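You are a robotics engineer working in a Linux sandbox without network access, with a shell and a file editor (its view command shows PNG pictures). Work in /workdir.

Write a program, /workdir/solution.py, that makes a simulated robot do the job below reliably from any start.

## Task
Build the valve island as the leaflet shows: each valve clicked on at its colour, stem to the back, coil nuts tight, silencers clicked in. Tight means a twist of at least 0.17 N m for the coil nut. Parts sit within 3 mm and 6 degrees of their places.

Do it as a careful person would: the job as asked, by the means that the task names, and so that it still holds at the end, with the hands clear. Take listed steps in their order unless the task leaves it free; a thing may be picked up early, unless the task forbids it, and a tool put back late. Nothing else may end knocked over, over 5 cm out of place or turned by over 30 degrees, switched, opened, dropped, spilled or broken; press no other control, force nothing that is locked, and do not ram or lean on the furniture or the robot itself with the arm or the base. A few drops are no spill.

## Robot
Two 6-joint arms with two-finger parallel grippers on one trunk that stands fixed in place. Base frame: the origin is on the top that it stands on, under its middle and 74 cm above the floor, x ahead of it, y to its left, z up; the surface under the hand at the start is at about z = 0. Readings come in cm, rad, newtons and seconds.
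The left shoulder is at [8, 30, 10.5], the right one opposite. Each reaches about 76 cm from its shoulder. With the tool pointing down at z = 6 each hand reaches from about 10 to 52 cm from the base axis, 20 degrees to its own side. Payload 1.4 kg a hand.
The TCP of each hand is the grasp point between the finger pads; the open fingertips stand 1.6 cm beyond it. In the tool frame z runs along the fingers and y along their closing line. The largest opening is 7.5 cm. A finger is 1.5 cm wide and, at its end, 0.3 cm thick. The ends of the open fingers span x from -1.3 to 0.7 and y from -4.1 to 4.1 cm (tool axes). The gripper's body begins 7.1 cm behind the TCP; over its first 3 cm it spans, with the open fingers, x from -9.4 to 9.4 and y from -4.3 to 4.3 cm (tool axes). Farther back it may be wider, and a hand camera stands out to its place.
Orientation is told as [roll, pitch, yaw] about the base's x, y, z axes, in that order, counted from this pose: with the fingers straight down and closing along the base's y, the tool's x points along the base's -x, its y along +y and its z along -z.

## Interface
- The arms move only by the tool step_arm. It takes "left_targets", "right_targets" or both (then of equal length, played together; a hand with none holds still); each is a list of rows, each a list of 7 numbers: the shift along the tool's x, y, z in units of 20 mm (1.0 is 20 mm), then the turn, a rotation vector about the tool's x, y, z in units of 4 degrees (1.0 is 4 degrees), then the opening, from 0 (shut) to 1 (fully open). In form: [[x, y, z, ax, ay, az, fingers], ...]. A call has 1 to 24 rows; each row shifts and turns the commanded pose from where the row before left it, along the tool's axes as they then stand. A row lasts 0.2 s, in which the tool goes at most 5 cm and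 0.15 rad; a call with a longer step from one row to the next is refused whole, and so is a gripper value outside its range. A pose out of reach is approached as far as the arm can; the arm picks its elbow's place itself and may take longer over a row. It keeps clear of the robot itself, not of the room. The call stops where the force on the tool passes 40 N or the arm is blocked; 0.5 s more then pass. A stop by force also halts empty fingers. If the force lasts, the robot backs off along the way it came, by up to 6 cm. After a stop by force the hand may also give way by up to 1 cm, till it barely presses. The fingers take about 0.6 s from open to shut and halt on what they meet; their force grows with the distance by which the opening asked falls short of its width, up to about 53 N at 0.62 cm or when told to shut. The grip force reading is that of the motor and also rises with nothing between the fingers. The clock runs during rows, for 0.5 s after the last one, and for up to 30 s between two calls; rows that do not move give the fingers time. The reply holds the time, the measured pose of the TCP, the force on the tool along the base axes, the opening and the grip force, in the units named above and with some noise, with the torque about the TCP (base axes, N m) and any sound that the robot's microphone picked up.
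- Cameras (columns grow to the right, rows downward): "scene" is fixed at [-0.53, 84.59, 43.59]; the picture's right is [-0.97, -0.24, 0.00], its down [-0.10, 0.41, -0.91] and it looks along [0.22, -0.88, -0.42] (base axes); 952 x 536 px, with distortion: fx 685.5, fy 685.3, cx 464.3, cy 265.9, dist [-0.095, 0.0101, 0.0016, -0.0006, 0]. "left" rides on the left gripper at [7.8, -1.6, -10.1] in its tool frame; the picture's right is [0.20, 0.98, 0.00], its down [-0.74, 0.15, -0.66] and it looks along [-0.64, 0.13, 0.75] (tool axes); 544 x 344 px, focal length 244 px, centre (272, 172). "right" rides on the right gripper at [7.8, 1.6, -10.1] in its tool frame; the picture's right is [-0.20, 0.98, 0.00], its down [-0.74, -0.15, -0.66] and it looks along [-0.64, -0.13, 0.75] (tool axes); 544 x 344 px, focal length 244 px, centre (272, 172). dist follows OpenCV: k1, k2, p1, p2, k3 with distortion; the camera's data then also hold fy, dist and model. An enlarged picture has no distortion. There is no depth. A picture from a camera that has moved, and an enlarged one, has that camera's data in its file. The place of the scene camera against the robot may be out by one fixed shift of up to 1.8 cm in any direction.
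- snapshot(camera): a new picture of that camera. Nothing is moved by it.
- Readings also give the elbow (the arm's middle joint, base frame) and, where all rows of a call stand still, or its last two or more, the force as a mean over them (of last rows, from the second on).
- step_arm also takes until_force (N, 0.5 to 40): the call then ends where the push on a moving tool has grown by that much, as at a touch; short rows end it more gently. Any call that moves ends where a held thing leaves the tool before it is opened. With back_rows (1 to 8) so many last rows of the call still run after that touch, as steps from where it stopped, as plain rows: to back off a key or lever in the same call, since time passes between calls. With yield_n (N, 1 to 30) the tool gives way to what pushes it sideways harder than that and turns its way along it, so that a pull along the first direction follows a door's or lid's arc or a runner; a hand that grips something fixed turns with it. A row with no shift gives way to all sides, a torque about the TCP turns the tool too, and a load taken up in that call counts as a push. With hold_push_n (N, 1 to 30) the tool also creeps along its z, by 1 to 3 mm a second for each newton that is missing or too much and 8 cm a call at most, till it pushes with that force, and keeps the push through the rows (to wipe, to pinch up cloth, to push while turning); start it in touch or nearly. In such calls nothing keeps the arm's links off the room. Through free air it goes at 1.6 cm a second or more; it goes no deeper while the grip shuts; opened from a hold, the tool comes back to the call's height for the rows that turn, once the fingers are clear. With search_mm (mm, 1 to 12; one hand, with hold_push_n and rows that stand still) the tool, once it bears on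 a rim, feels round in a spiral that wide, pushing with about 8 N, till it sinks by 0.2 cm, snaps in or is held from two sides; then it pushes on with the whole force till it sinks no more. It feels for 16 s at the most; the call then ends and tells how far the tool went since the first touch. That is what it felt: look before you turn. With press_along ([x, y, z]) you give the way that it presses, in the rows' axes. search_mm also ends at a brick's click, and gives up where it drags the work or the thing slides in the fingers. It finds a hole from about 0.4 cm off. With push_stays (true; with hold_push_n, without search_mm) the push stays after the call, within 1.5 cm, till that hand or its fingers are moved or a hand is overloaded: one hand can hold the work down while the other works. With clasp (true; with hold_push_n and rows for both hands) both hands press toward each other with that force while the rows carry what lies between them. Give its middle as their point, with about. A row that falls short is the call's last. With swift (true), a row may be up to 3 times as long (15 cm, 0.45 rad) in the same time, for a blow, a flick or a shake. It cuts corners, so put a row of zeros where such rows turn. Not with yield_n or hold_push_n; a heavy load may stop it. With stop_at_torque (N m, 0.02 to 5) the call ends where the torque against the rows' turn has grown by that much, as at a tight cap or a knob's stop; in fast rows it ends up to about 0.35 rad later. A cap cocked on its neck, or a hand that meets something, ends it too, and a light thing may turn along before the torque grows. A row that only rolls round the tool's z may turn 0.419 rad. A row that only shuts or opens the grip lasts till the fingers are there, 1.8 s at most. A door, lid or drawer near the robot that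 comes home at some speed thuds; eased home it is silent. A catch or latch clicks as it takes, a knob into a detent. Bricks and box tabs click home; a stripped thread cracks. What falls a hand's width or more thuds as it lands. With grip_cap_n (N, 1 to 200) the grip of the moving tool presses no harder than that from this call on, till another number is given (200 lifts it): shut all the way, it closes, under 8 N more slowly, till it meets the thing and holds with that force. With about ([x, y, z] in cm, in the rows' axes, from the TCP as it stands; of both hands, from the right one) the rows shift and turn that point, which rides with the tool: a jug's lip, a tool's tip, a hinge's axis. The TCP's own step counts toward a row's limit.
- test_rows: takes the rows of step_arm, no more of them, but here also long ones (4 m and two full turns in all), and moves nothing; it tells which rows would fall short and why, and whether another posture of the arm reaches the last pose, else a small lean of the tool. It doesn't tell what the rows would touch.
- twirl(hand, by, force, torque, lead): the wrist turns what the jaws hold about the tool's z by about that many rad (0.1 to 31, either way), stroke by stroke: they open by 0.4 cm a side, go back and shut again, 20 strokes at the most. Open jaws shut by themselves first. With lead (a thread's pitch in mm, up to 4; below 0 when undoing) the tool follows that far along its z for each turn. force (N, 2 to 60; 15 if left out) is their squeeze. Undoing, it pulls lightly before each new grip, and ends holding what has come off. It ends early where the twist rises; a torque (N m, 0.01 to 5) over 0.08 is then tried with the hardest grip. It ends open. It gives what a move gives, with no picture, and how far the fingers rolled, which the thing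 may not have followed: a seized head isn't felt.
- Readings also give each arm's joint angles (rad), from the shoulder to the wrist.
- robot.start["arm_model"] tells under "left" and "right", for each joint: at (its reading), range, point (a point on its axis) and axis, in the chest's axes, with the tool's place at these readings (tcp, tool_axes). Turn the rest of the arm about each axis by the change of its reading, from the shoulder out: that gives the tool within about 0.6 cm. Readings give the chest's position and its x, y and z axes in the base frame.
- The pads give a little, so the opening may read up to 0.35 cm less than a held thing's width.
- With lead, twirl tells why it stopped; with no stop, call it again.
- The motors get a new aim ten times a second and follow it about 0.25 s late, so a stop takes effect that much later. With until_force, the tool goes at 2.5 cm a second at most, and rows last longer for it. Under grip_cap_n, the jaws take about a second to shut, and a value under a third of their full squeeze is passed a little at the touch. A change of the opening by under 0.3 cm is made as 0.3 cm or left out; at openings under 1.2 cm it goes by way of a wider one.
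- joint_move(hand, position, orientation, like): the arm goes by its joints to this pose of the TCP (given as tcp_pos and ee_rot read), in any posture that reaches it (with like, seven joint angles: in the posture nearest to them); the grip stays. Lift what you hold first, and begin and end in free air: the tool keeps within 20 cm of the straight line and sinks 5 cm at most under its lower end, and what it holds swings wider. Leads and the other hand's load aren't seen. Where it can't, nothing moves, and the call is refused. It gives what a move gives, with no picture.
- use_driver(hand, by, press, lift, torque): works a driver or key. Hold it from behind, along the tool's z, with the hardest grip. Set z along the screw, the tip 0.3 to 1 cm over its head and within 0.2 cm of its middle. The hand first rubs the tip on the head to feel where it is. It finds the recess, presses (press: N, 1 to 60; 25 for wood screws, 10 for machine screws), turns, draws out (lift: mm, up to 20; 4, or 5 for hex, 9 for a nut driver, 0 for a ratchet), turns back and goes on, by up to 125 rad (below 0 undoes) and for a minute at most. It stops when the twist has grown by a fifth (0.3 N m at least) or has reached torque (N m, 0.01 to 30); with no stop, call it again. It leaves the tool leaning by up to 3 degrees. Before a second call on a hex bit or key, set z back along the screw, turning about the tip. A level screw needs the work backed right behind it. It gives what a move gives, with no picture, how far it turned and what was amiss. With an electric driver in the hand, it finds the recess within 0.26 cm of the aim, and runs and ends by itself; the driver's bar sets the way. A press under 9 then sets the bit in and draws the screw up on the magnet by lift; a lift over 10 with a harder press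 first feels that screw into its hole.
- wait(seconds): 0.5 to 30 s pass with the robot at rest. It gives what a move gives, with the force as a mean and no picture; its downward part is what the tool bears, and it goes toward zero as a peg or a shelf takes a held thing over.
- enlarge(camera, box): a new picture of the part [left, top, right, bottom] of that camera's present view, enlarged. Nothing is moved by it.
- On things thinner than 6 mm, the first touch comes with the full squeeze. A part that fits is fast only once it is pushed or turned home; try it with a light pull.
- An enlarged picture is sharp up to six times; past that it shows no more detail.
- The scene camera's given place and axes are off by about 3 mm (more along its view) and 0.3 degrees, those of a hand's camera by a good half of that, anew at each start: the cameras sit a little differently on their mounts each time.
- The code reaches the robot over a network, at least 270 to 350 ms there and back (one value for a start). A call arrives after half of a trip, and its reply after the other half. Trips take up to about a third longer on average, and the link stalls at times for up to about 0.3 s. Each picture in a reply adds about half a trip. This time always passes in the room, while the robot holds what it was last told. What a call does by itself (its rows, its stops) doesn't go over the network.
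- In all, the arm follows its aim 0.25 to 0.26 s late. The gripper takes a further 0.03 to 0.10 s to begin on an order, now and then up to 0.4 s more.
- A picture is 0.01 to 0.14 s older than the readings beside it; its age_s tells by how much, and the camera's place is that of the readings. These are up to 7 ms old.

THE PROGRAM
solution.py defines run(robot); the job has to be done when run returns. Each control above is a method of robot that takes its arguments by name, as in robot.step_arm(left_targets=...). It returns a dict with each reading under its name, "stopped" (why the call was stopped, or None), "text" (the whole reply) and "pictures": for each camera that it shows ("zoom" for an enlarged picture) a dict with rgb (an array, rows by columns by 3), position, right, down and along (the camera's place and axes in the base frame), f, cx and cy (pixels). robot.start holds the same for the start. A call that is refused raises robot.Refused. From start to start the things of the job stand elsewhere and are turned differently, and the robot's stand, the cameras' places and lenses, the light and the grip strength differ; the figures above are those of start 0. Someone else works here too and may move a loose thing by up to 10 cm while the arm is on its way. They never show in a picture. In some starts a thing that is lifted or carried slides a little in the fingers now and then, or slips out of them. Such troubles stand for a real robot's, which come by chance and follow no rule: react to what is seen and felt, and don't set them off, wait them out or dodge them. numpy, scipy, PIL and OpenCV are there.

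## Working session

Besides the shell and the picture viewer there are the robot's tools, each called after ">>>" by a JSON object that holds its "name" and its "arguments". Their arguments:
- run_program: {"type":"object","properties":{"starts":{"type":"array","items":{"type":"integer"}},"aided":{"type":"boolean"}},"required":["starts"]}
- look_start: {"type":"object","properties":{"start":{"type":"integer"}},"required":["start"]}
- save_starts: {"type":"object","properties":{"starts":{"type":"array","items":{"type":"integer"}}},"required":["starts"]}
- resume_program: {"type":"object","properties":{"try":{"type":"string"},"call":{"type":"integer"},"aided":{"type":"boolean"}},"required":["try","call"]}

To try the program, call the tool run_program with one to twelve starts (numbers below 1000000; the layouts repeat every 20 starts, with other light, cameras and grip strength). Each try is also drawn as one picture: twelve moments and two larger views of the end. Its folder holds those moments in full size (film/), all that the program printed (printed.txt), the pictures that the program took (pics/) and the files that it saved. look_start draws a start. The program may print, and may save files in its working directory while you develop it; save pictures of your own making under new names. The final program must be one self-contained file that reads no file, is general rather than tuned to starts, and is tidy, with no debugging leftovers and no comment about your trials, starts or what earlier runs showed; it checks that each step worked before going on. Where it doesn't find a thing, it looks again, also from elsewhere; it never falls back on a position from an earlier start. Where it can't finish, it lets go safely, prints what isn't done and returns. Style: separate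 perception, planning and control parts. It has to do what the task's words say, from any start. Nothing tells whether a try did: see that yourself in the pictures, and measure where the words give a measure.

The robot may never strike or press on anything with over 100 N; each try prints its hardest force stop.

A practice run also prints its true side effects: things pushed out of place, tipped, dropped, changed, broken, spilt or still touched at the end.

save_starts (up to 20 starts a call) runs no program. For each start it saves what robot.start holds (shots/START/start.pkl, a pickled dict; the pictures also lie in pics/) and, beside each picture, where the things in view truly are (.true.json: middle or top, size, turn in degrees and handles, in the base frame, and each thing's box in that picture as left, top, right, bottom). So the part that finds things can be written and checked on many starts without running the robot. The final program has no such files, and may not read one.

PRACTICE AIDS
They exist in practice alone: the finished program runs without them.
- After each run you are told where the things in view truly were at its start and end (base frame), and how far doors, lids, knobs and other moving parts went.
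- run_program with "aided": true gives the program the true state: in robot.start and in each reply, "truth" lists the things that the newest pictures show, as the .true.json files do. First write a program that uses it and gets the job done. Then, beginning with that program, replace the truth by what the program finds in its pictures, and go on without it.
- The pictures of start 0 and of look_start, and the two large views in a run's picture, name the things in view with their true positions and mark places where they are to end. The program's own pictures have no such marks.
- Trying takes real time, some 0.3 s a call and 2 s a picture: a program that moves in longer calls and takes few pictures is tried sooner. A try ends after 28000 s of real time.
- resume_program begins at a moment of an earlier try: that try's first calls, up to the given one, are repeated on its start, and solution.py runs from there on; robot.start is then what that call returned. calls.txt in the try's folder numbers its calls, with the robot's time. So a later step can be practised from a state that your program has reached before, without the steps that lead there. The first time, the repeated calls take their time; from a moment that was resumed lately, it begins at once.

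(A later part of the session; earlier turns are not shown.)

```bash
cd /workdir; cat src/f_kinematics.py; cat src/h_control.py
```

```text
# ======================================================================================
# Kinematics of the arms, and their calibration against the manifold
# ======================================================================================

HANDS = ("left", "right")
TOOL_DOWN = np.diag([-1.0, 1.0, -1.0])
STIFFNESS = np.array([80.0, 80.0, 80.0, 10.0, 10.0, 10.0])
WRIST_STOP, STRETCHED = math.pi / 2, 0.55


def about(axis, angles):
    """Rotations about one of the three axes, for an array of angles."""
    i, j = (axis + 1) % 3, (axis + 2) % 3
    R = np.zeros((*np.shape(angles), 3, 3))
    R[..., axis, axis] = 1
    R[..., i, i] = R[..., j, j] = np.cos(angles)
    R[..., j, i] = np.sin(angles)
    R[..., i, j] = -R[..., j, i]
    return R


def read_pose(reply, hand):
    roll, pitch, yaw = reply[hand + "_ee_rot"]
    return frame(reply[hand + "_tcp_pos"], about(2, yaw) @ about(1, pitch) @ about(0, roll) @ TOOL_DOWN)


def read_camera(picture):
    u, _, v = np.linalg.svd(np.c_[picture["right"], picture["down"], picture["along"]])
    return frame(picture["position"], u @ v)


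class Chain:
    """An arm with a waist, three pitch joints and a wrist whose two axes meet. Works on arrays of postures."""

    def __init__(self, model, chest):
        used = [i for i, (low, high) in enumerate(model["range"]) if high > low]
        at, points, axes, self.limits = (np.array(model[k], float)[used] for k in ("at", "point", "axis", "range"))
        self.signs = np.sign([axes[0, 2], 1, 1, 1, axes[4, 0], axes[5, 2]])
        self.base = (points[0] + chest) * (1, 1, 0)
        wrist = points[5] + axes[5] * ((points[4] - points[5]) @ axes[5])
        upper, fore = points[2] - points[1], points[3] - points[2]
        self.shoulder = np.array([np.hypot(*(points[1] - points[0])[:2]), points[1, 2] + chest[2]])
        self.lengths = [np.linalg.norm(link) for link in (upper, fore, wrist - points[3])]
        self.crook = angle_between(upper, fore) - at[2]
        self.tool = np.array(model["tool_axes"]) @ (model["tcp"] - wrist)
        self.barred = []

    def joints(self, q):
        """Where the shoulder, the elbow, the forearm's end and the wrist are."""
        slopes = np.cumsum(q[..., 1:4], axis=-1) + (0, self.crook, 0)
        links = np.stack([np.sin(slopes), np.cos(slopes)], axis=-1) * np.array(self.lengths)[:, None]
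        planar = self.shoulder + np.cumsum(np.concatenate([0 * links[..., :1, :], links], axis=-2), axis=-2)
        waist = self.signs[0] * q[..., :1]
        return self.base + np.stack([planar[..., 0] * np.cos(waist), planar[..., 0] * np.sin(waist), planar[..., 1]], -1)

    def wrist_axes(self, q):
        return about(2, self.signs[0] * q[..., 0]) @ about(1, q[..., 1:4].sum(-1) - math.pi)

    def forward(self, q):
        T = np.zeros((*q.shape[:-1], 4, 4))
        T[..., :3, :3] = (self.wrist_axes(q) @ about(0, self.signs[4] * (q[..., 4] - math.pi / 2))
                          @ about(2, self.signs[5] * q[..., 5]) @ TOOL_DOWN)
        T[..., :3, 3] = self.joints(q)[..., 3, :] + T[..., :3, :3] @ self.tool
        T[..., 3, 3] = 1
        return T

    def backward(self, T):
        """The postures for tool poses, whatever the joints' limits."""
        wrist = T[..., :3, 3] - T[..., :3, :3] @ self.tool - self.base
        waist = np.arctan2(wrist[..., 1], wrist[..., 0])
        R = about(2, -waist) @ T[..., :3, :3] @ TOOL_DOWN
        pitch = np.arctan2(R[..., 0, 2], R[..., 2, 2]) + math.pi
        lean, roll = -np.arcsin(np.clip(R[..., 1, 2], -1, 1)), np.arctan2(R[..., 1, 0], R[..., 1, 1])
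        upper, fore, drop = self.lengths
        out = np.hypot(wrist[..., 0], wrist[..., 1]) - drop * np.sin(pitch) - self.shoulder[0]
        up = wrist[..., 2] - drop * np.cos(pitch) - self.shoulder[1]
        bend = np.arccos(np.clip((out ** 2 + up ** 2 - upper ** 2 - fore ** 2) / (2 * upper * fore), -1, 1))
        shoulder = np.arctan2(out, up) - np.arctan2(fore * np.sin(bend), upper + fore * np.cos(bend))
        elbow = bend - self.crook
        return self.signs * np.stack([waist, shoulder, elbow, pitch - shoulder - elbow, lean, roll], -1) + (
            0, 0, 0, 0, math.pi / 2, 0)

    def slope(self, q, point):
        """How a point of the tool moves with each joint."""
        poses = self.forward(q + 1e-5 * np.eye(7, 6))
        places = poses[:, :3, :3] @ point + poses[:, :3, 3]
        return (places[:6] - places[6]) / 1e-5

    def wind_up(self, q, force, point):
        """How far the joints' aims must lead for the tool to press with a force (N) at a point of its own."""
        return self.slope(q, point) @ force / 100 / STIFFNESS


class Calibration:
    """Where the tools and their cameras truly are for given readings; learnt from sights of the manifold.

    The state holds the manifold's place and turn, then for each arm six joint offsets, a shift and
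    a small step of the camera on its mount.
    """

    RESIDUE = spread(0.09, 0.35 * DEG)

    def __init__(self, start):
        self.chains = {h: Chain(start["arm_model"][h], np.array(start["chest position"])) for h in HANDS}
        self.mounts = {h: inverse(read_pose(start, h)) @ read_camera(start["pictures"][h]) for h in HANDS}
        self.rest = {h: self.chains[h].backward(read_pose(start, h)) for h in HANDS}
        arm = np.r_[np.array([1, 1, 1.5, 3.5, 3, 1.5]) * DEG, [0.35] * 3, [0.15] * 3, [0.2 * DEG] * 3]
        self.state, self.covariance = np.zeros(33), np.diag(np.r_[30, 30, 0.3, arm, arm] ** 2)

    def _terms(self, hand, state=None):
        terms = (self.state if state is None else state)[3 + 15 * HANDS.index(hand):][:15]
        rest = self.chains[hand].forward(self.rest[hand] + np.outer((0, 1), terms[:6]))[:, :3, 3]
        return terms[:6], terms[6:9] + rest[0] - rest[1], terms[9:]

    def manifold(self, state=None):
        x, y, turn = (self.state if state is None else state)[:3]
        return frame((x, y, 0), about(2, turn))

    def tool(self, hand, q, state=None):
        offsets, shift, _ = self._terms(hand, state)
        T = self.chains[hand].forward(q + offsets)
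        T[..., :3, 3] += shift
        return T

    def mount(self, hand, state=None):
        return self.mounts[hand] @ from_step(self._terms(hand, state)[2])

    def camera(self, hand, q, state=None):
        return self.tool(hand, q, state) @ self.mount(hand, state)

    def posture(self, hand, T):
        """The readings at which the tool truly is at the given poses."""
        offsets, shift, _ = self._terms(hand)
        T = np.array(T)
        T[..., :3, 3] -= shift
        return self.chains[hand].backward(T) - offsets

    def play(self, hand, q):
        """How much farther the elbow can stretch, and the wrist pitch down, by their readings and by their true angles.

        The two differ the more, the more the arm is stretched.
        """
        chain, (offsets, shift, _) = self.chains[hand], self._terms(hand)
        upper, fore = np.moveaxis(np.diff(chain.joints(q)[..., :3, :], axis=-2) @ shift, -1, 0)
        span = chain.lengths[0] * chain.lengths[1] * np.sin(np.maximum(q[..., 2] + chain.crook, 0.1))
        elbow, wrist = q[..., 2] + offsets[2] - (upper + fore) / span, q[..., 3] + offsets[3] + upper / span
        return np.minimum(q[..., 2], elbow + 0.1) - STRETCHED, np.minimum(chain.limits[3, 1] - q[..., 3], WRIST_STOP - wrist)

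    def margin(self, hand, q):
        """How far postures are from the nearest limit of a joint, or from a stretched elbow."""
        low, high = self.chains[hand].limits.T
        return np.min([np.minimum(q - low, high - q).min(-1), *self.play(hand, q)], axis=0)

    def leaning_posture(self, hand, T):
        """As posture; but where the wrist cannot pitch down so far, the tool leans outward as little as it must."""
        chain, T = self.chains[hand], np.array(T)
        for _ in range(5):
            q = self.posture(hand, T)
            excess, waist = np.maximum(0, 0.035 - self.play(hand, q)[1]), chain.signs[0] * q[..., 0]
            T[..., :3, :3] = about(2, waist) @ about(1, -0.6 * excess) @ about(2, -waist) @ T[..., :3, :3]
        return q

    def expect(self, hand, q, state=None):
        """The manifold's pose in the camera, its change with the state, and the noise of that model."""
        state = self.state if state is None else state
        seen = [inverse(self.camera(hand, q, x)) @ self.manifold(x) for x in state + 1e-5 * np.eye(34, 33, -1)]
        slope = np.array([to_step(inverse(seen[0]) @ T) for T in seen[1:]]).T / 1e-5
        lever = adjoint(inverse(self.manifold(state)) @ self.tool(hand, q, state))
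        return seen[0], slope, lever @ self.RESIDUE @ lever.T

    def doubt(self, hand, q):
        """Covariance of a small step of the manifold, as that camera would see it."""
        _, slope, noise = self.expect(hand, q)
        return slope @ self.covariance @ slope.T + noise

    def learn(self, hand, q, seen, covariance):
        """Takes in the manifold's pose as one camera saw it."""
        state = self.state
        for _ in range(3):
            expected, slope, noise = self.expect(hand, q, state)
            gain = self.covariance @ slope.T @ np.linalg.inv(slope @ self.covariance @ slope.T + noise + covariance)
            state = self.state + gain @ (to_step(inverse(expected) @ seen) + slope @ (state - self.state))
        self.state = state
        self.covariance = self.covariance - gain @ slope @ self.covariance
        self.covariance = (self.covariance + self.covariance.T) / 2

    def blend(self, hand, q, seen, covariance):
        """The likeliest pose of the manifold in the camera, from a sight of it and from the model."""
        expected, _, noise = self.expect(hand, q)
        return expected @ from_step(noise @ np.linalg.solve(noise + covariance, to_step(inverse(expected) @ seen)))


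# ======================================================================================
# Control: moving an arm whose joints are soft and have friction
# ======================================================================================

LET_GO = 1.5
ROW_UNITS, ROW_GRAIN = np.repeat([2.0, 4 * DEG], 3), 0.005


class Trouble(Exception):
    """A step did not go as planned."""


class Friction:
    """How far each joint's aim leads it at rest: a bias, plus a band in the direction that it last moved."""

    BANDS = np.array([0.005, 0.016, 0.017, 0.018, 0.011, 0.013])

    def __init__(self):
        self.state = np.c_[np.zeros(6), self.BANDS]
        self.covariance = np.array([np.diag([0.3 * b, 0.3 * b]) ** 2 for b in self.BANDS])

    def lead(self, sides):
        return self.state[:, 0] + sides * self.state[:, 1]

    def side(self, lead):
        return np.clip((lead - self.state[:, 0]) / self.state[:, 1], -1, 1)

    def learn(self, lead, sides, sliding, travel):
        for j, band in enumerate(self.BANDS):
            change = min(travel, 0.5) + 0.01
            P = self.covariance[j] + change * np.diag([0.4 * band, 0.2 * band]) ** 2
            row = np.array([1, sides[j]])
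            miss = lead[j] - row @ self.state[j]
            if abs(sides[j]) == 1 and (sliding[j] or miss * sides[j] > 0):
                gain = P @ row / (row @ P @ row + 0.0007 ** 2)
                self.state[j] += gain * miss
                P = P - np.outer(gain, row @ P)
            self.state[j] = np.clip(self.state[j], (-3 * band, 0.4 * band), (3 * band, 2 * band))
            self.covariance[j] = P


class Arm:
    """One arm. Postures are readings of the joints; poses are true poses, as far as they are known."""

    def __init__(self, robot, hand, calibration):
        self.robot, self.hand, self.calibration = robot, hand, calibration
        self.chain, self.friction = calibration.chains[hand], Friction()
        self.opening, self.clicked, self.in_step = FULL_OPENING, False, False
        self.aim, self.trim = read_pose(robot.start, hand), np.eye(4)
        self._read(robot.start)

    def _read(self, reply):
        self.reply = reply
        self.q = self.chain.backward(read_pose(reply, self.hand))
        self.width, self.twist = reply[self.hand + "_width"], reply[self.hand + "_torque"][2]
        self.clicked = self.clicked or "snap" in reply["text"] or "click" in reply["text"]

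    @property
    def pose(self):
        return self.trim @ self.calibration.tool(self.hand, self.q)

    def posture(self, T):
        return self.calibration.leaning_posture(self.hand, inverse(self.trim) @ T)

    def trim_by(self, shot):
        """Takes the tool's pose from a shot, for as long as the hand stays near."""
        self.trim = shot.tool @ inverse(self.calibration.tool(self.hand, shot.q))

    def _rows(self, aims, opening):
        """The rows that lead from the commanded pose through others, rounded as the robot rounds them; and their end."""
        aim, rows = self.aim, []
        for T in aims:
            row = np.rint(to_step(inverse(aim) @ T) / ROW_UNITS / ROW_GRAIN) * ROW_GRAIN
            aim = aim @ from_step(row * ROW_UNITS)
            rows.append([*row.tolist(), opening / FULL_OPENING])
        return {self.hand + "_targets": rows}, aim

    def _play(self, aims, **options):
        """Plays commanded poses, one row each."""
        for first in range(0, len(aims), 24):
            rows, end = self._rows(aims[first:first + 24], self.opening)
            reply = self.robot.step_arm(**rows, **options)
            self._read(reply)
            self.aim = end
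            if reply["stopped"] or "out of reach" in reply["text"]:
                self.aim, self.in_step = self.chain.forward(self.q), False
                if "would meet" in reply["text"]:
                    self.chain.barred.append(self.q)
                raise Trouble("the %s arm was stopped: %s" % (self.hand, reply["stopped"] or "out of reach"))

    def _test(self, aims):
        """Asks the robot whether commanded poses keep clear of itself, also once a grip is opened; notes any that does not."""
        aims = aims[::-1][::len(aims) // 24 + 1][::-1]
        rows, _ = self._rows(aims, self.opening or min(FULL_OPENING, self.width + LET_GO))
        short = re.search(r"row (\d+): the arm would meet", self.robot.test_rows(**rows)["text"])
        if short:
            self.chain.barred.append(self.chain.backward(aims[int(short[1]) - 1]))
            raise Trouble("the %s arm would meet the robot" % self.hand)

    def get_in_step(self):
        """Makes the commanded pose known, as it is not at first or after a stop. The hand must be in free air."""
        if not self.in_step:
            position, orientation, like = (self.reply[self.hand + name] for name in ("_tcp_pos", "_ee_rot", "_joint angles"))
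            aim = read_pose(self.reply, self.hand)
            try:
                self._read(self.robot.joint_move(hand=self.hand, position=position, orientation=orientation, like=like))
            except self.robot.Refused:
                return
            self.aim, self.in_step = aim, True

    def _aims(self, postures):
        """Commanded poses for joint aims, with no step longer than a row may be."""
        aims = [self.aim]
        for T in self.chain.forward(np.clip(postures, self.chain.limits[:, 0] + 0.003, self.chain.limits[:, 1] - 0.003)):
            distance, angle = separation(aims[-1], T)
            count = int(max(distance / 4.6, angle / 0.14)) + 1
            aims += [between(aims[-1], T, k / count) for k in range(1, count + 1)]
        return aims[1:]

    def follow(self, path, speed, rest=0, free=True, test=False):
        """Goes through postures at a speed in cm a row, with the aims leading by the joints' friction.

        Rest is a number of still rows at the end; free tells that the hand touches nothing; test has the way tried first.
        """
        start, lead = self.q, self.chain.backward(self.aim) - self.q
        path = eased(self.chain, np.vstack([start, path]), speed)
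        sides, anchor, aims = 0.7 * self.friction.side(lead), start, []
        for q in path:
            moving = np.abs(q - anchor) > 0.0006
            sides, anchor = np.where(moving, np.sign(q - anchor), sides), np.where(moving, q, anchor)
            aims.append(q + self.friction.lead(sides))
        aims = self._aims(np.array(aims))
        if test:
            self._test(aims)
        self._play(aims + aims[-1:] * rest)
        if free and self.in_step:
            travel = np.abs(np.diff(np.vstack([start, path]), axis=0)).sum(0)
            sliding = ((self.q - start) * sides > 0.001) | (travel > 0.1)
            self.friction.learn(self.chain.backward(self.aim) - self.q, sides, sliding, travel.max())

    def line(self, T, speed=1.5, **options):
        """Goes straight to a pose."""
        start = self.pose
        self.follow(self.posture([between(start, T, s) for s in np.linspace(0, 1, 7)[1:]]), speed, **options)

    def hop(self, shift):
        """Goes a short way in a single row, which can lead out of a posture that the robot does not allow."""
        aims = [shifted(self.aim, shift)] * 2
        self._test(aims)
        self._play(aims)

    def settle(self, T, within, tries, vertical=0.3, worst=0.45):
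        """Works the tool to a pose that is near, in pulses that just overcome the joints' friction.

        A miss in height counts by the share that vertical gives; one beyond the worst is trouble.
        """
        friction = copy.deepcopy(self.friction)
        for pulses_left in range(tries, -1, -1):
            start, error, way = self.q, self.posture(T) - self.q, T[:3, 3] - self.pose[:3, 3]
            miss = np.linalg.norm(way * (1, 1, vertical))
            if not pulses_left or miss < within and np.abs(error[3:]).max() < 0.012:
                break
            slope = self.chain.slope(start, np.zeros(3))
            error[3:] *= np.abs(error[3:]) > 0.008
            error[:3] = np.linalg.solve(slope[:3].T, way - error[3:] @ slope[3:])
            error[:3] *= np.abs(error[:3]) * np.linalg.norm(slope[:3], axis=1) > 0.02
            sides = np.sign(error)
            aims = self._aims(start + np.array([0.7 * error + self.friction.lead(sides)] * 3 + [error + self.friction.lead(0)]))
            self._play(aims)
            self.friction.learn(self.chain.backward(aims[-2]) - self.q, sides, (self.q - start) * sides > 0.001, 0.03)
        if miss > within: log("    unsettled", way, tries, self.q)  #dev
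        if np.linalg.norm(way) > 0.3:
            self.friction = friction
        if miss > worst:
            self.friction, self.in_step = Friction(), False
            raise Trouble("the %s hand does not get to its place" % self.hand)

    def press(self, T, force, point, rows=4):
        """Aims at a pose, and beyond it so far that a point of the tool presses with a force."""
        q = self.posture(T)
        push = self.chain.wind_up(q, force, point)
        aim = q + push + self.friction.lead(np.clip(push / 0.005, -1, 1))
        aims = self._aims(np.linspace(self.chain.backward(self.aim), aim, rows + 1)[1:])
        self._play(aims + aims[-1:])

    def relax(self):
        """Lets the joints' aims rest where the joints are."""
        aims = np.linspace(self.chain.backward(self.aim), self.q + self.friction.lead(0), 4)[1:]
        self._play(self._aims(aims))

    def fingers(self, opening, force=None):
        self.opening = float(np.clip(opening, 0, FULL_OPENING))
        options = {} if force is None else {"grip_cap_n": force}
        self._play([self.aim] * 2, **options)


def eased(chain, path, speed):
    """Postures along a path, one a row, that start and end gently."""
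    share = np.linspace(0, len(path) - 1, 8 * len(path))
    fine = np.array([np.interp(share, np.arange(len(path)), column) for column in path.T]).T
    steps = np.maximum(np.linalg.norm(np.diff(chain.forward(fine)[:, :3, 3], axis=0), axis=1),
                       25 * np.linalg.norm(np.diff(fine, axis=0), axis=1))
    along = np.r_[0, np.cumsum(steps + 1e-9)]
    count = int(along[-1] / speed) + min(4, 1 + int(2 * along[-1] / speed))
    pace = np.minimum(np.minimum(np.arange(count) + 1.5, count - np.arange(count)), 4)
    marks = np.cumsum(pace) / pace.sum() * along[-1]
    return np.array([np.interp(marks, along, column) for column in fine.T]).T
```

```bash
cd /workdir; cat src/g_planning.py
```

```text
# ======================================================================================
# Planning: room for the hand, routes, viewpoints, and grasps with the regrasps between them
# ======================================================================================

PARKED = np.array([-0.8, -0.15, 1.55, 1.35, 1.57, 0.8])
READY = np.array([0.0, -0.1, 1.7, 1.35, 1.57, 0.0])
JOINT_MARGIN = 0.06
HAND_MARKS = np.array([(0, 0, FINGER_TIP), (-9, 0, -7), (8, 0, -11)])
LEAST_GAP, OVERLAP, REGRASP_COST = 0.7, 0.7, 2.5
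NUT_GRIP, STROKE_STEP = 0.5, 0.05


def carried(poses, points):
    """Points of a body at each of many poses."""
    return points @ poses[..., :3, :3].swapaxes(-1, -2) + poses[..., None, :3, 3]


def balls(points, radius):
    """Rows of x, y, z and radius."""
    return np.c_[points, np.full(len(points), radius)]


@functools.lru_cache
def hand_balls(hand, opening):
    """Balls that cover a hand, in the tool's frame."""
    parts = [balls(PALM.solids[0].skin(1.6), 0.5), balls([(-4.4, 0, z) for z in (-11, -14, -17)], 3.6)]
    lens = np.array([8.5, -1.8 if hand == "left" else 1.8, -10.9])
    parts += [balls([lens, lens - 1.5 * Z], 2.1), balls(np.linspace((-1.4, 0, -12), lens, 8), 1.1)]
    for sign, finger in FINGERS.items():
        tip, blade, root = finger.solids
        for points, radius in ((np.vstack([tip.corners, tip.skin(0.55)]), 0.0), (blade.skin(1.1), 0.25), (root.skin(1.5), 0.4)):
            parts.append(balls(points + Y * sign * opening / 2, radius))
    return np.vstack(parts)


class Room:
    """How much room a hand has among the things of the scene and the robot's own body."""

    def __init__(self, scene, hand, postures, without=None):
        self.scene, self.hand, self.calibration = scene, hand, scene.calibration
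        self.chain = self.calibration.chains[hand]
        fixed = [(TRUNK, np.eye(4))] + [(ARM_BASE, frame(chain.base)) for chain in self.calibration.chains.values()]
        self.bodies = [(shape, inverse(pose)) for shape, pose in scene.bodies(without) + fixed]
        other = HANDS[1 - HANDS.index(hand)]
        chain, q = self.calibration.chains[other], postures[other]
        shoulder, elbow, fore, wrist = chain.joints(q)
        self.robot = np.vstack([balls(np.linspace(shoulder, elbow, 7), 5.0), balls(np.linspace(elbow, fore, 7), 8.0),
                                balls([wrist, *moved(chain.forward(q), [(-4, 0, -7), (0, 0, -2), (7, 0, -11)])], 6.5),
                                balls(np.linspace(0 * Z, (-8.4, 0, 30), 9), 5.9),
                                *(balls(c.base + np.linspace((0, -8, 3.5), (0, 8, 3.5), 5), 4.8) for c in (chain, self.chain))])

    def at_points(self, points, radii=0.0):
        """Distances of points, or of balls, from everything but the table; they count up to 3 cm."""
        room = np.full(len(points), 3.0) + radii
        if self.scene.manifold_shape is not None:
            room = np.minimum(room, self.scene.clutter.distance(points) - 0.2)
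        for shape, into in self.bodies:
            local = moved(into, points)
            close = np.maximum(shape.low - local, local - shape.high).max(1) < room
            if close.any():
                room[close] = np.minimum(room[close], shape.distance(local[close]))
        return room - radii

    def around(self, q, opening, load=None):
        """For each posture, the hand's distance from things, its height above the table and its distance from the robot."""
        cover = hand_balls(self.hand, round(opening, 1))
        if load is not None:
            cover = np.vstack([cover, balls(load, 0.1)])
        points, radii = carried(self.calibration.tool(self.hand, q), cover[:, :3]), cover[:, 3]
        things = self.at_points(points.reshape(-1, 3), np.tile(radii, len(q))).reshape(len(q), -1).min(1)
        joints = self.chain.joints(q)
        wrist = np.stack([joints[:, 2], joints[:, 3], joints[:, 3] + self.chain.wrist_axes(q)[:, :, 0] * 5], axis=1)
        things = np.minimum(things, self.at_points(wrist.reshape(-1, 3), 4.0).reshape(-1, 3).min(1))
        some = (radii > 1) | (np.arange(len(radii)) % 4 == 0)
        some[ConvexHull(cover[:, :3]).vertices] = True
        robot = self._from_robot(q, np.concatenate([points[:, some], wrist], axis=1), np.r_[radii[some], 4.5, 3.5, 3.8])
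        return np.array([things, (points[..., 2] - radii).min(1), robot])

    def _from_robot(self, q, points, radii):
        """For each posture, the distance of its balls from the robot, and from postures that the robot has barred."""
        joints = self.chain.joints(q)
        upper_arm = np.linspace(joints[:, 0], joints[:, 1], 7, axis=1)
        middles = np.concatenate([upper_arm, np.broadcast_to(self.robot[:, :3], (len(q), len(self.robot), 3))], axis=1)
        gaps = np.linalg.norm(points[:, :, None] - middles[:, None], axis=3) - np.r_[[4.6] * 7, self.robot[:, 3]]
        barred = [12 * np.abs(q - posture).max(1) - 2 for posture in self.chain.barred]
        return np.min([(gaps.min(2) - radii).min(1), *barred], axis=0)

    def clearance(self, q, opening):
        return self.around(np.atleast_2d(q), opening).min(0)

    def joint_margin(self, tools, rise):
        """How far the joints stay from their limits at tool poses, and on rising from them."""
        postures = (self.calibration.posture(self.hand, frame(Z * up) @ tools) for up in (0, rise))
        return np.minimum(*(self.calibration.margin(self.hand, q) for q in postures))

    def _raised(self, q, up, back):
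        T = self.chain.forward(q)
        q = self.chain.backward(shifted(T, up * Z - back * unit((T[:3, 3] - self.chain.base) * (1, 1, 0))))
        q = np.clip(q, self.chain.limits[:, 0] + 0.04, self.chain.limits[:, 1] - 0.04)
        q[3] -= max(0, 0.04 - self.calibration.play(self.hand, q)[1])
        return q

    def _lack(self, path, opening, load):
        """How much room a path lacks, summed along it; infinite if it comes too close anywhere.

        What is asked for, from things, the table and the robot, grows as the hand moves sideways from the path's ends.
        """
        q = np.vstack([np.linspace(a, b, 2 + int(np.abs(b - a).max() / 0.04)) for a, b in zip(path, path[1:])])
        room, marks = self.around(q, opening, load), carried(self.chain.forward(q), HAND_MARKS)[..., :2]
        asked = np.array([[2.5], [2.0], [1.5]])
        for end in (0, -1):
            away = np.linalg.norm(marks - marks[end], axis=2).max(1)
            asked = np.minimum(asked, room[:, [end]] - 0.25 + np.outer((0.5, 0.3, 0.1), away))
        return np.inf if (room < np.minimum(asked, 1.3) - 0.6).any() else (np.maximum(0, asked - room) ** 2).sum()

    def route(self, start, end, opening, load=None):
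        """Postures that lead clear of everything from one posture to another, or None."""
        lifts = [(0, 0), (3, 0), (6, 0), (9, 0), (13, 0), (3, 5), (8, 5), (13, 8), (18, 12)]
        firsts, lasts = ([self._raised(q, *lift) for lift in lifts] for q in (start, end))
        paths = [np.array([start, a, b, end]) for a in firsts for b in lasts]
        paths.sort(key=lambda path: np.linalg.norm(np.diff(path[:, :4], axis=0), axis=1).sum())
        paths += [np.array([start, a, READY, b, end]) for a in firsts[2::2] for b in lasts[2::2]]
        best = (np.inf, None)
        for path in paths:
            best = min(best, (self._lack(path, opening, load), path[1:]), key=lambda pair: pair[0])
            if best[0] < 0.05:
                break
        return best[1]

    def viewpoint(self, q_now, points, distance, random, normals=None, opening=0.4):
        """A posture from which the camera sees points well, from the side of their normals. Returns its worth too."""
        count, mount = 3000, self.calibration.mount(self.hand)
        yaw, pitch, roll = random.uniform((-math.pi, -0.6, -0.4), (math.pi, 0.6, 0.4), (count, 3)).T
        tools = np.tile(np.eye(4), (count, 1, 1))
        tools[:, :3, :3] = about(2, yaw) @ about(1, pitch) @ about(0, roll) @ TOOL_DOWN
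        sights = np.c_[random.uniform((-0.4, -0.5), (0.4, -0.25), (count, 2)), np.ones(count)]
        sights *= distance * random.uniform(0.85, 1.3, (count, 1)) / np.linalg.norm(sights, axis=1, keepdims=True)
        tools[:, :3, 3] = points.mean(0) - (tools[:, :3, :3] @ moved(mount, sights)[..., None])[..., 0]
        q = self.calibration.posture(self.hand, tools)
        reached = (self.calibration.margin(self.hand, q) > JOINT_MARGIN) & (tools[:, 2, 3] > 5)
        q, tools = q[reached], tools[reached]
        offsets = points - (tools @ mount)[:, None, :3, 3]
        local, ranges = offsets @ (tools @ mount)[:, :3, :3], np.linalg.norm(offsets, axis=2)
        rays = offsets / ranges[..., None]
        worth = (np.abs(local[..., :2]) < local[..., 2:] * (1.05, 0.66)).all(2) * distance / ranges
        if normals is None:
            worth = worth * ramp(-rays[..., 2], 0.3, 0.8) * (1 - 0.3 * ramp(-rays[..., 2], 0.9, 0.97))
        else:
            worth = worth * ramp(-(rays * normals).sum(2), 0.2, 0.5)
        effort = 0.04 * np.abs(q - q_now).sum(1)
        best = (0.0, None)
        for i in np.argsort(effort - worth.mean(1))[:80]:
            if worth[i].mean() - effort[i] > best[0] and self.clearance(q[i], opening)[0] > 2:
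                bodies = hand_bodies(tools[i], opening) + self.scene.bodies()
                seen = cast(bodies, (tools[i] @ mount)[:3, 3], rays[i])[0] > ranges[i] - 0.3
                best = max(best, ((worth[i] * seen).mean() - effort[i], q[i]), key=lambda pair: pair[0])
        return best


@functools.lru_cache
def grasps_of(kind):
    """All grasps of a kind of part: the tool's pose in the part's frame, the width gripped, and a cost."""
    poses, widths, costs = [], [], []
    for point, axis, width, depths, aside, cost in kind.pinches:
        hand = hand_balls("left", round(width + LEAST_GAP, 1))
        endwise = axis[2] != 0
        closings = (axis,) if kind.round and not endwise else (axis, -axis)
        steps = range(1 if kind.round and endwise else 48)
        for closing, step, depth, side in itertools.product(closings, steps, depths, sorted({-aside, 0, aside})):
            z = rotation(axis * step * 7.5 * DEG) @ (X if endwise else -Z)
            x = np.cross(closing, z)
            T = frame(point + (depth - FINGER_TIP) * z + side * x, np.c_[x, closing, z])
            if (kind.shape.distance(moved(T, hand[:, :3])) - hand[:, 3]).min() > 0.2:
                poses.append(T)
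                widths.append(width)
                costs.append(cost + 0.5 * (1 - depth / max(depths)) + 0.6 * (side != 0) + 6 * max(0, OVERLAP - depth - point[2]))
    return np.array(poses), np.array(widths), np.array(costs)


class Place:
    """Somewhere that a part may be, and how far the hand must be able to rise there; a seat has its y on the manifold."""

    def __init__(self, pose, rise, y=None):
        self.pose, self.rise, self.y, self.final = pose, rise, y, y is not None


def rise_over(kind, pose):
    """How far the hand must rise for its fingertips to clear a part."""
    return np.ptp(moved(pose, kind.shape.corners)[:, 2]) + 1.5


class Move:
    """One carry: which hand takes which part with what tool pose and width, and where the part goes."""

    def __init__(self, part, hand, tool, width, place, put, cost):
        self.part, self.hand, self.tool, self.width = part, hand, tool, width
        self.place, self.put, self.cost = place, put, cost


class Carrying:
    """Plans how one part gets to one of its goals, if need be by way of free spots on the table.

    A node is one hand in one grasp with the part at one place. Nodes are costed roughly in bulk, and checked
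    for room only when the cheapest chain of carries uses them. The slant is a further cost on the directions of
    the tool's axes, which brings about other grasps than those that have led to trouble.
    """

    def __init__(self, scene, part, goals, slant, spots=(), width=None):
        self.scene, self.part = scene, part
        self.grasps, self.widths, self.grasp_costs = grasps_of(part.kind)
        if part.grip is not None:
            self.grasps = np.concatenate([self.grasps, inverse(part.grip)[None]])
            self.widths, self.grasp_costs = np.r_[self.widths, width], np.r_[self.grasp_costs, 1.0]
        self.rooms = {hand: Room(scene, hand, dict.fromkeys(HANDS, PARKED), part) for hand in HANDS}
        self.places, self.nodes = [], []
        self._add([Place(part.pose, rise_over(part.kind, part.pose))])
        self._add(goals)
        for rest, period in part.kind.rests[part.kind is SILENCER:part.kind.usual] if len(spots) else ():
            yaws = np.arange(0, FULL, 20 * DEG) if period else [0.0]
            rise = rise_over(part.kind, rest)
            self._add([Place(frame(spot, about(2, yaw)) @ rest, rise) for spot in spots for yaw in yaws])
        self.place, self.hand, self.grasp, self.tool, self.cost = (np.concatenate(a) for a in zip(*self.nodes))
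        self.key = self.hand * len(self.grasps) + self.grasp
        self.cost += (self.tool[:, :3, :3] * slant).sum((1, 2)) + np.linalg.norm(slant, axis=0).sum()
        self.final = np.array([place.final for place in self.places])[self.place]
        self.checked = np.zeros(len(self.cost), bool)

    def _add(self, places):
        """Adds the nodes of places that differ only by a shift and a yaw."""
        first, final, kind = len(self.places), places[0].final, self.part.kind
        self.places += places
        local = (kind.alike[:, None] @ self.grasps).reshape(-1, 4, 4)
        grasp = np.tile(np.arange(len(self.grasps)), len(kind.alike))
        tools = places[0].pose @ local
        cover = hand_balls("left", 3.0)
        lowest = (tools[:, 2, :3] @ cover[:, :3].T + tools[:, 2, 3:] - cover[:, 3]).min(1)
        tilt = np.arccos(np.clip(-tools[:, 2, 2], -1, 1))
        keep = (lowest > 0.04) & (np.abs(tools[:, 2, 1]) < (0.2 if first else 0.45)) & (tilt < (kind.seat.tilt if final else 1.05))
        cost = (self.grasp_costs[grasp] + (1.5 if final else 0.6) * tilt + 3 * np.abs(tools[:, 2, 1]))[keep]
        tools = np.array([place.pose for place in places])[:, None] @ local[keep]
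        if final:
            cost = cost + 0.3 * (1 + tools[..., 0, 0]) + 2 * np.maximum(0, -tools[..., 2, 0] - 0.35)
        for number, hand in enumerate(HANDS):
            margin = self.rooms[hand].joint_margin(tools, places[0].rise)
            place, index = np.nonzero(margin > JOINT_MARGIN)
            self.nodes.append((first + place, np.full(len(place), number), grasp[keep][index], tools[place, index],
                               (cost + 3 * np.maximum(0, 0.25 - margin))[place, index]))

    def _check(self, node):
        hand, place = HANDS[self.hand[node]], self.places[self.place[node]]
        room, tool = self.rooms[hand], self.tool[node]
        q = self.scene.calibration.posture(hand, [tool, shifted(tool, place.rise * Z)])
        things, table, robot = room.around(q, self.widths[self.grasp[node]] + LEAST_GAP).min(1)
        if self.place[node] and not place.final:
            things = min(things, room.at_points(moved(place.pose, self.part.kind.shape.skin)).min() - 1)
        self.checked[node] = True
        self.cost[node] += np.maximum(0, (0.7 - things, 0.25 - table, 2.5 - robot)) @ (2.5, 4, 1.2)
        if things < 0.1 or robot < -0.7:
            self.cost[node] = np.inf

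    def _cheapest(self, held):
        """The nodes of the cheapest chain: take, put, take, put and so on; a held part is not taken first."""
        start, between_ = self.place == 0, (self.place > 0) & ~self.final
        putting = np.where(self.final, self.cost, np.inf)
        for _ in range(4):
            onward = np.full(2 * len(self.grasps), np.inf)
            np.minimum.at(onward, self.key, putting)
            taking = self.cost + onward[self.key]
            leaving = np.full(len(self.places), np.inf)
            np.minimum.at(leaving, self.place, taking)
            putting = np.where(between_, self.cost + REGRASP_COST + leaving[self.place], putting)
        choice, chain = np.where(start, taking, np.inf) if held is None else np.where(held, putting, np.inf), []
        if not np.isfinite(choice.min(initial=np.inf)):
            return np.inf, []
        total = choice.min()
        while not (chain and self.final[chain[-1]]):
            chain.append(node := int(choice.argmin()))
            if (len(chain) + (held is not None)) % 2:
                choice = np.where(self.key == self.key[node], putting, np.inf)
            else:
                choice = np.where(self.place == self.place[node], taking, np.inf)
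        return total, chain

    def _solve(self, held=None):
        for _ in range(600):
            total, chain = self._cheapest(held)
            if self.checked[chain].all():
                return total, chain
            for node in chain:
                if not self.checked[node]:
                    self._check(node)
        return np.inf, []

    def first_move(self):
        for node in np.flatnonzero(self.place == 0):
            self._check(node)
        total, chain = self._solve()
        return self._move(*chain[:2], total) if chain else None

    def move_of_held(self, hand):
        """Where the part goes next from the grip that a hand has on it."""
        total, chain = self._solve(self.key == (HANDS.index(hand) + 1) * len(self.grasps) - 1)
        return self._move(chain[0], chain[0], total) if chain else None

    def _move(self, take, put, total):
        return Move(self.part, HANDS[self.hand[take]], self.tool[take], self.widths[self.grasp[take]],
                    self.places[self.place[put]], self.tool[put], total)


def free_spots(scene, part, random, count=14):
    """Spots of bare table, well spread, where a part can be set down and taken again."""
    x, y = np.meshgrid(np.arange(11.0, 44, 1.5), scene.manifold[1, 3] + np.arange(-27.0, 27, 1.5))
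    spots = np.c_[x.ravel(), y.ravel(), np.zeros(x.size)]
    room = Room(scene, HANDS[0], dict.fromkeys(HANDS, PARKED), part)
    ring = np.vstack([about(2, np.arange(8) * math.pi / 4) @ X * radius for radius in (1.5, 4)]) + Z * 0.5
    spots = spots[room.at_points((spots[:, None] + ring).reshape(-1, 3)).reshape(len(spots), -1).min(1) > 1.5]
    chosen = list(spots[random.permutation(len(spots))[:1]])
    while 0 < len(chosen) < min(count, len(spots)):
        chosen.append(spots[np.linalg.norm(spots[:, None] - chosen, axis=2).min(1).argmax()])
    return chosen


def plan_move(scene, parts, goals, random, variety):
    """The first carry of the cheapest way to bring one of the parts to one of the goals, or None."""
    def cheapest(moves):
        return min(filter(None, moves), key=lambda move: move.cost, default=None)

    slant = random.normal(0, 0.15, (3, 3)) * variety
    direct = cheapest(Carrying(scene, part, goals, slant).first_move() for part in parts)
    if direct and direct.cost < REGRASP_COST + 2:
        return direct
    return cheapest(Carrying(scene, part, goals, slant, free_spots(scene, part, random)).first_move() for part in parts)


def plan_held(scene, part, hand, width, goals, random):
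    """The carry for a part that is in a hand already, or None."""
    return Carrying(scene, part, goals, np.zeros((3, 3)), free_spots(scene, part, random), width).move_of_held(hand)


def plan_lay_down(scene, part, hand, tool, random):
    """A carry that lays a held part on the nearest bare table just as it hangs, or None."""
    room, pose = Room(scene, hand, dict.fromkeys(HANDS, PARKED)), tool @ part.grip
    lowest = min(moved(pose, part.kind.shape.corners)[:, 2].min(), tool[2, 3] - FINGER_TIP)
    for shift in sorted(free_spots(scene, part, random, 40) - np.r_[pose[:2, 3], lowest], key=np.linalg.norm):
        put = shifted(tool, shift)
        q = scene.calibration.posture(hand, put)
        if room.joint_margin(put, 4) > 0 and room.around(q[None], FULL_OPENING)[::2].min() > 0:
            return Move(part, hand, tool, None, Place(shifted(pose, shift), rise_over(part.kind, pose)), put, 0)
    return None


def adapted(scene, move):
    """A move with its end made to suit the grip that the hand truly has, or None if it then lacks room."""
    put = nearest_tool(move.part.kind, move.place.pose, move.part.grip, move.put)
    room = Room(scene, move.hand, dict.fromkeys(HANDS, PARKED))
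    clearances = room.around(scene.calibration.posture(move.hand, put)[None], move.width + LEAST_GAP)[:, 0]
    if room.joint_margin(put, move.place.rise) < JOINT_MARGIN / 3 or (clearances < (-0.1, -0.35, -0.9)).any():
        return None
    return Move(move.part, move.hand, move.tool, move.width, move.place, put, move.cost)


def seat_pose(scene, kind, y, above=0.0):
    return scene.manifold @ kind.seated(y, above)


def seat_of(scene, kind, y):
    """Where a part is let go at a station or port; the place's rise takes it just clear of what it goes over."""
    return Place(seat_pose(scene, kind, y, kind.seat.drop), kind.seat.entry - kind.seat.drop + 1.0, y)


def nearest_tool(kind, pose, grip, near):
    """The tool pose that has a held part at a pose: of those that are alike, the nearest to another."""
    if kind.round:
        R = (inverse(pose) @ near @ grip)[:3, :3]
        return pose @ turned(Z * math.atan2(R[1, 0] - R[0, 1], R[0, 0] + R[1, 1])) @ inverse(grip)
    return min(pose @ kind.alike @ inverse(grip), key=lambda tool: separation(tool, near)[1])


def upright_tools(pose, tip, yaws):
    """Tool poses that point down along a pose's z, with the fingertips at a height above its origin."""
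    return np.array([pose @ frame(Z * (tip + FINGER_TIP), about(2, yaw) @ TOOL_DOWN) for yaw in yaws])


def turnable(scene, hand, tools):
    """Which tool poses a hand can take, leaning by no more than a grip on a nut allows."""
    calibration, chain = scene.calibration, scene.calibration.chains[hand]
    q = calibration.leaning_posture(hand, tools)
    upright = (calibration.tool(hand, q)[:, :3, 2] * tools[:, :3, 2]).sum(1) > math.cos(3.5 * DEG)
    return upright & (calibration.margin(hand, q) > 0.02) & (np.abs(q[:, 5]) < chain.limits[5, 1] - 0.12)


def plan_strokes(scene, y):
    """The hand for the nut at a station, and the yaws, clockwise, of its longest stroke. The nearer hand is steadier."""
    seat, yaws, choices = seat_pose(scene, NUT, y), np.arange(FULL, -FULL, -STROKE_STEP), []
    for hand, chain in scene.calibration.chains.items():
        runs, count = ndimage.label(turnable(scene, hand, upright_tools(seat, NUT_GRIP, yaws)))
        stroke = max((yaws[runs == n + 1] for n in range(count)), key=len, default=yaws[:0])
        choices.append((min(len(stroke), 40) - 0.5 * np.linalg.norm(seat[:3, 3] - chain.base), hand, stroke))
    return max(choices, key=lambda choice: choice[0])[1:]


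def plan_first_stroke(scene, hand, y, tool):
    """Tool poses that turn a held nut clockwise about its stem, by up to half a turn."""
    seat = seat_pose(scene, NUT, y)
    tools = seat @ np.array([turned(-Z * angle) for angle in np.arange(0, HALF, STROKE_STEP)]) @ inverse(seat) @ tool
    return tools[:max(1, np.cumprod(turnable(scene, hand, tools)).sum())]


def plan_nut_entry(scene, move):
    """The tool's pose for putting a held nut on: with room for a first stroke, and a view from the front or back."""
    seat, room = move.place.pose, Room(scene, move.hand, dict.fromkeys(HANDS, PARKED))
    tools = seat @ NUT.alike @ inverse(seat) @ move.put
    strokes = np.array([len(plan_first_stroke(scene, move.hand, move.place.y, tool)) for tool in tools]) * STROKE_STEP
    worth = np.minimum(strokes, 1.6) + np.abs(tools[:, 0, 0]) - 0.2 * tools[:, 0, 0]
    return tools[np.argmax(worth + 40 * np.minimum(room.joint_margin(tools, move.place.rise), JOINT_MARGIN))]


def plan_upright(scene, part, tip, opening, yaw_step, turn):
    """The hand and tool pose that best bring the fingertips to a height on a seated part; also if that is turned."""
    seat, choices = seat_pose(scene, part.kind, part.seat), []
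    tools, starts = (upright_tools(seat, tip, np.arange(0, FULL, yaw_step) + yaw) for yaw in (0, turn))
    for hand in HANDS:
        room = Room(scene, hand, dict.fromkeys(HANDS, PARKED), part)
        clear = np.minimum(*(room.clearance(scene.calibration.leaning_posture(hand, T), opening) for T in (tools, starts)))
        worth = np.minimum(room.joint_margin(tools, 5), 0.25) + 0.3 * np.minimum(clear, 0.8) - 0.03 * tools[:, 0, 0]
        usable = turnable(scene, hand, tools) & turnable(scene, hand, starts) & (clear > 0.07)
        choices += [(w, hand, T) for w, T in zip(worth[usable], tools[usable])]
    return max(choices, key=lambda choice: choice[0], default=(0, None, None))[1:]


def search_places(scene, near):
    """Places to look at for a missing part: round where it was last, then all over the table; with the search's centre."""
    around = [] if near is None else [(near * (1, 1, 0) + 9 * way, near) for way in (0 * X, Y, -Y, X, -X)]
    return around + [(moved(scene.manifold, (x, y, 0)), None) for y in (0, 20, -20, 33, -33) for x in (15, -7)]


def manifold_views(scene, hand):
    """Postures high over the manifold, much like those in which the hand will work on it; or facing it from afar."""
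    chain, side = scene.calibration.chains[hand], 1 if hand == "left" else -1
    tools = [scene.manifold @ frame((x, side * y, 15), about(2, side * yaw) @ TOOL_DOWN)
             for x, y, yaw in ((-2, 9, 0.5), (-2, 0, 0), (-3, -6, -0.5))]
    views = [q for q in chain.backward(np.array(tools)) if scene.calibration.margin(hand, q) > 0.02]
    x, y, _ = scene.manifold[:3, 3] - chain.base
    if math.hypot(x, y) > 35:
        waist = chain.signs[0] * math.atan2(y, x)
        views += [np.array([waist + 0.2 * turn, 0.3, 1.4, 1.3, 1.57, turn]) for turn in (0, 0.3, 0.6)]
    return views[:3]
```

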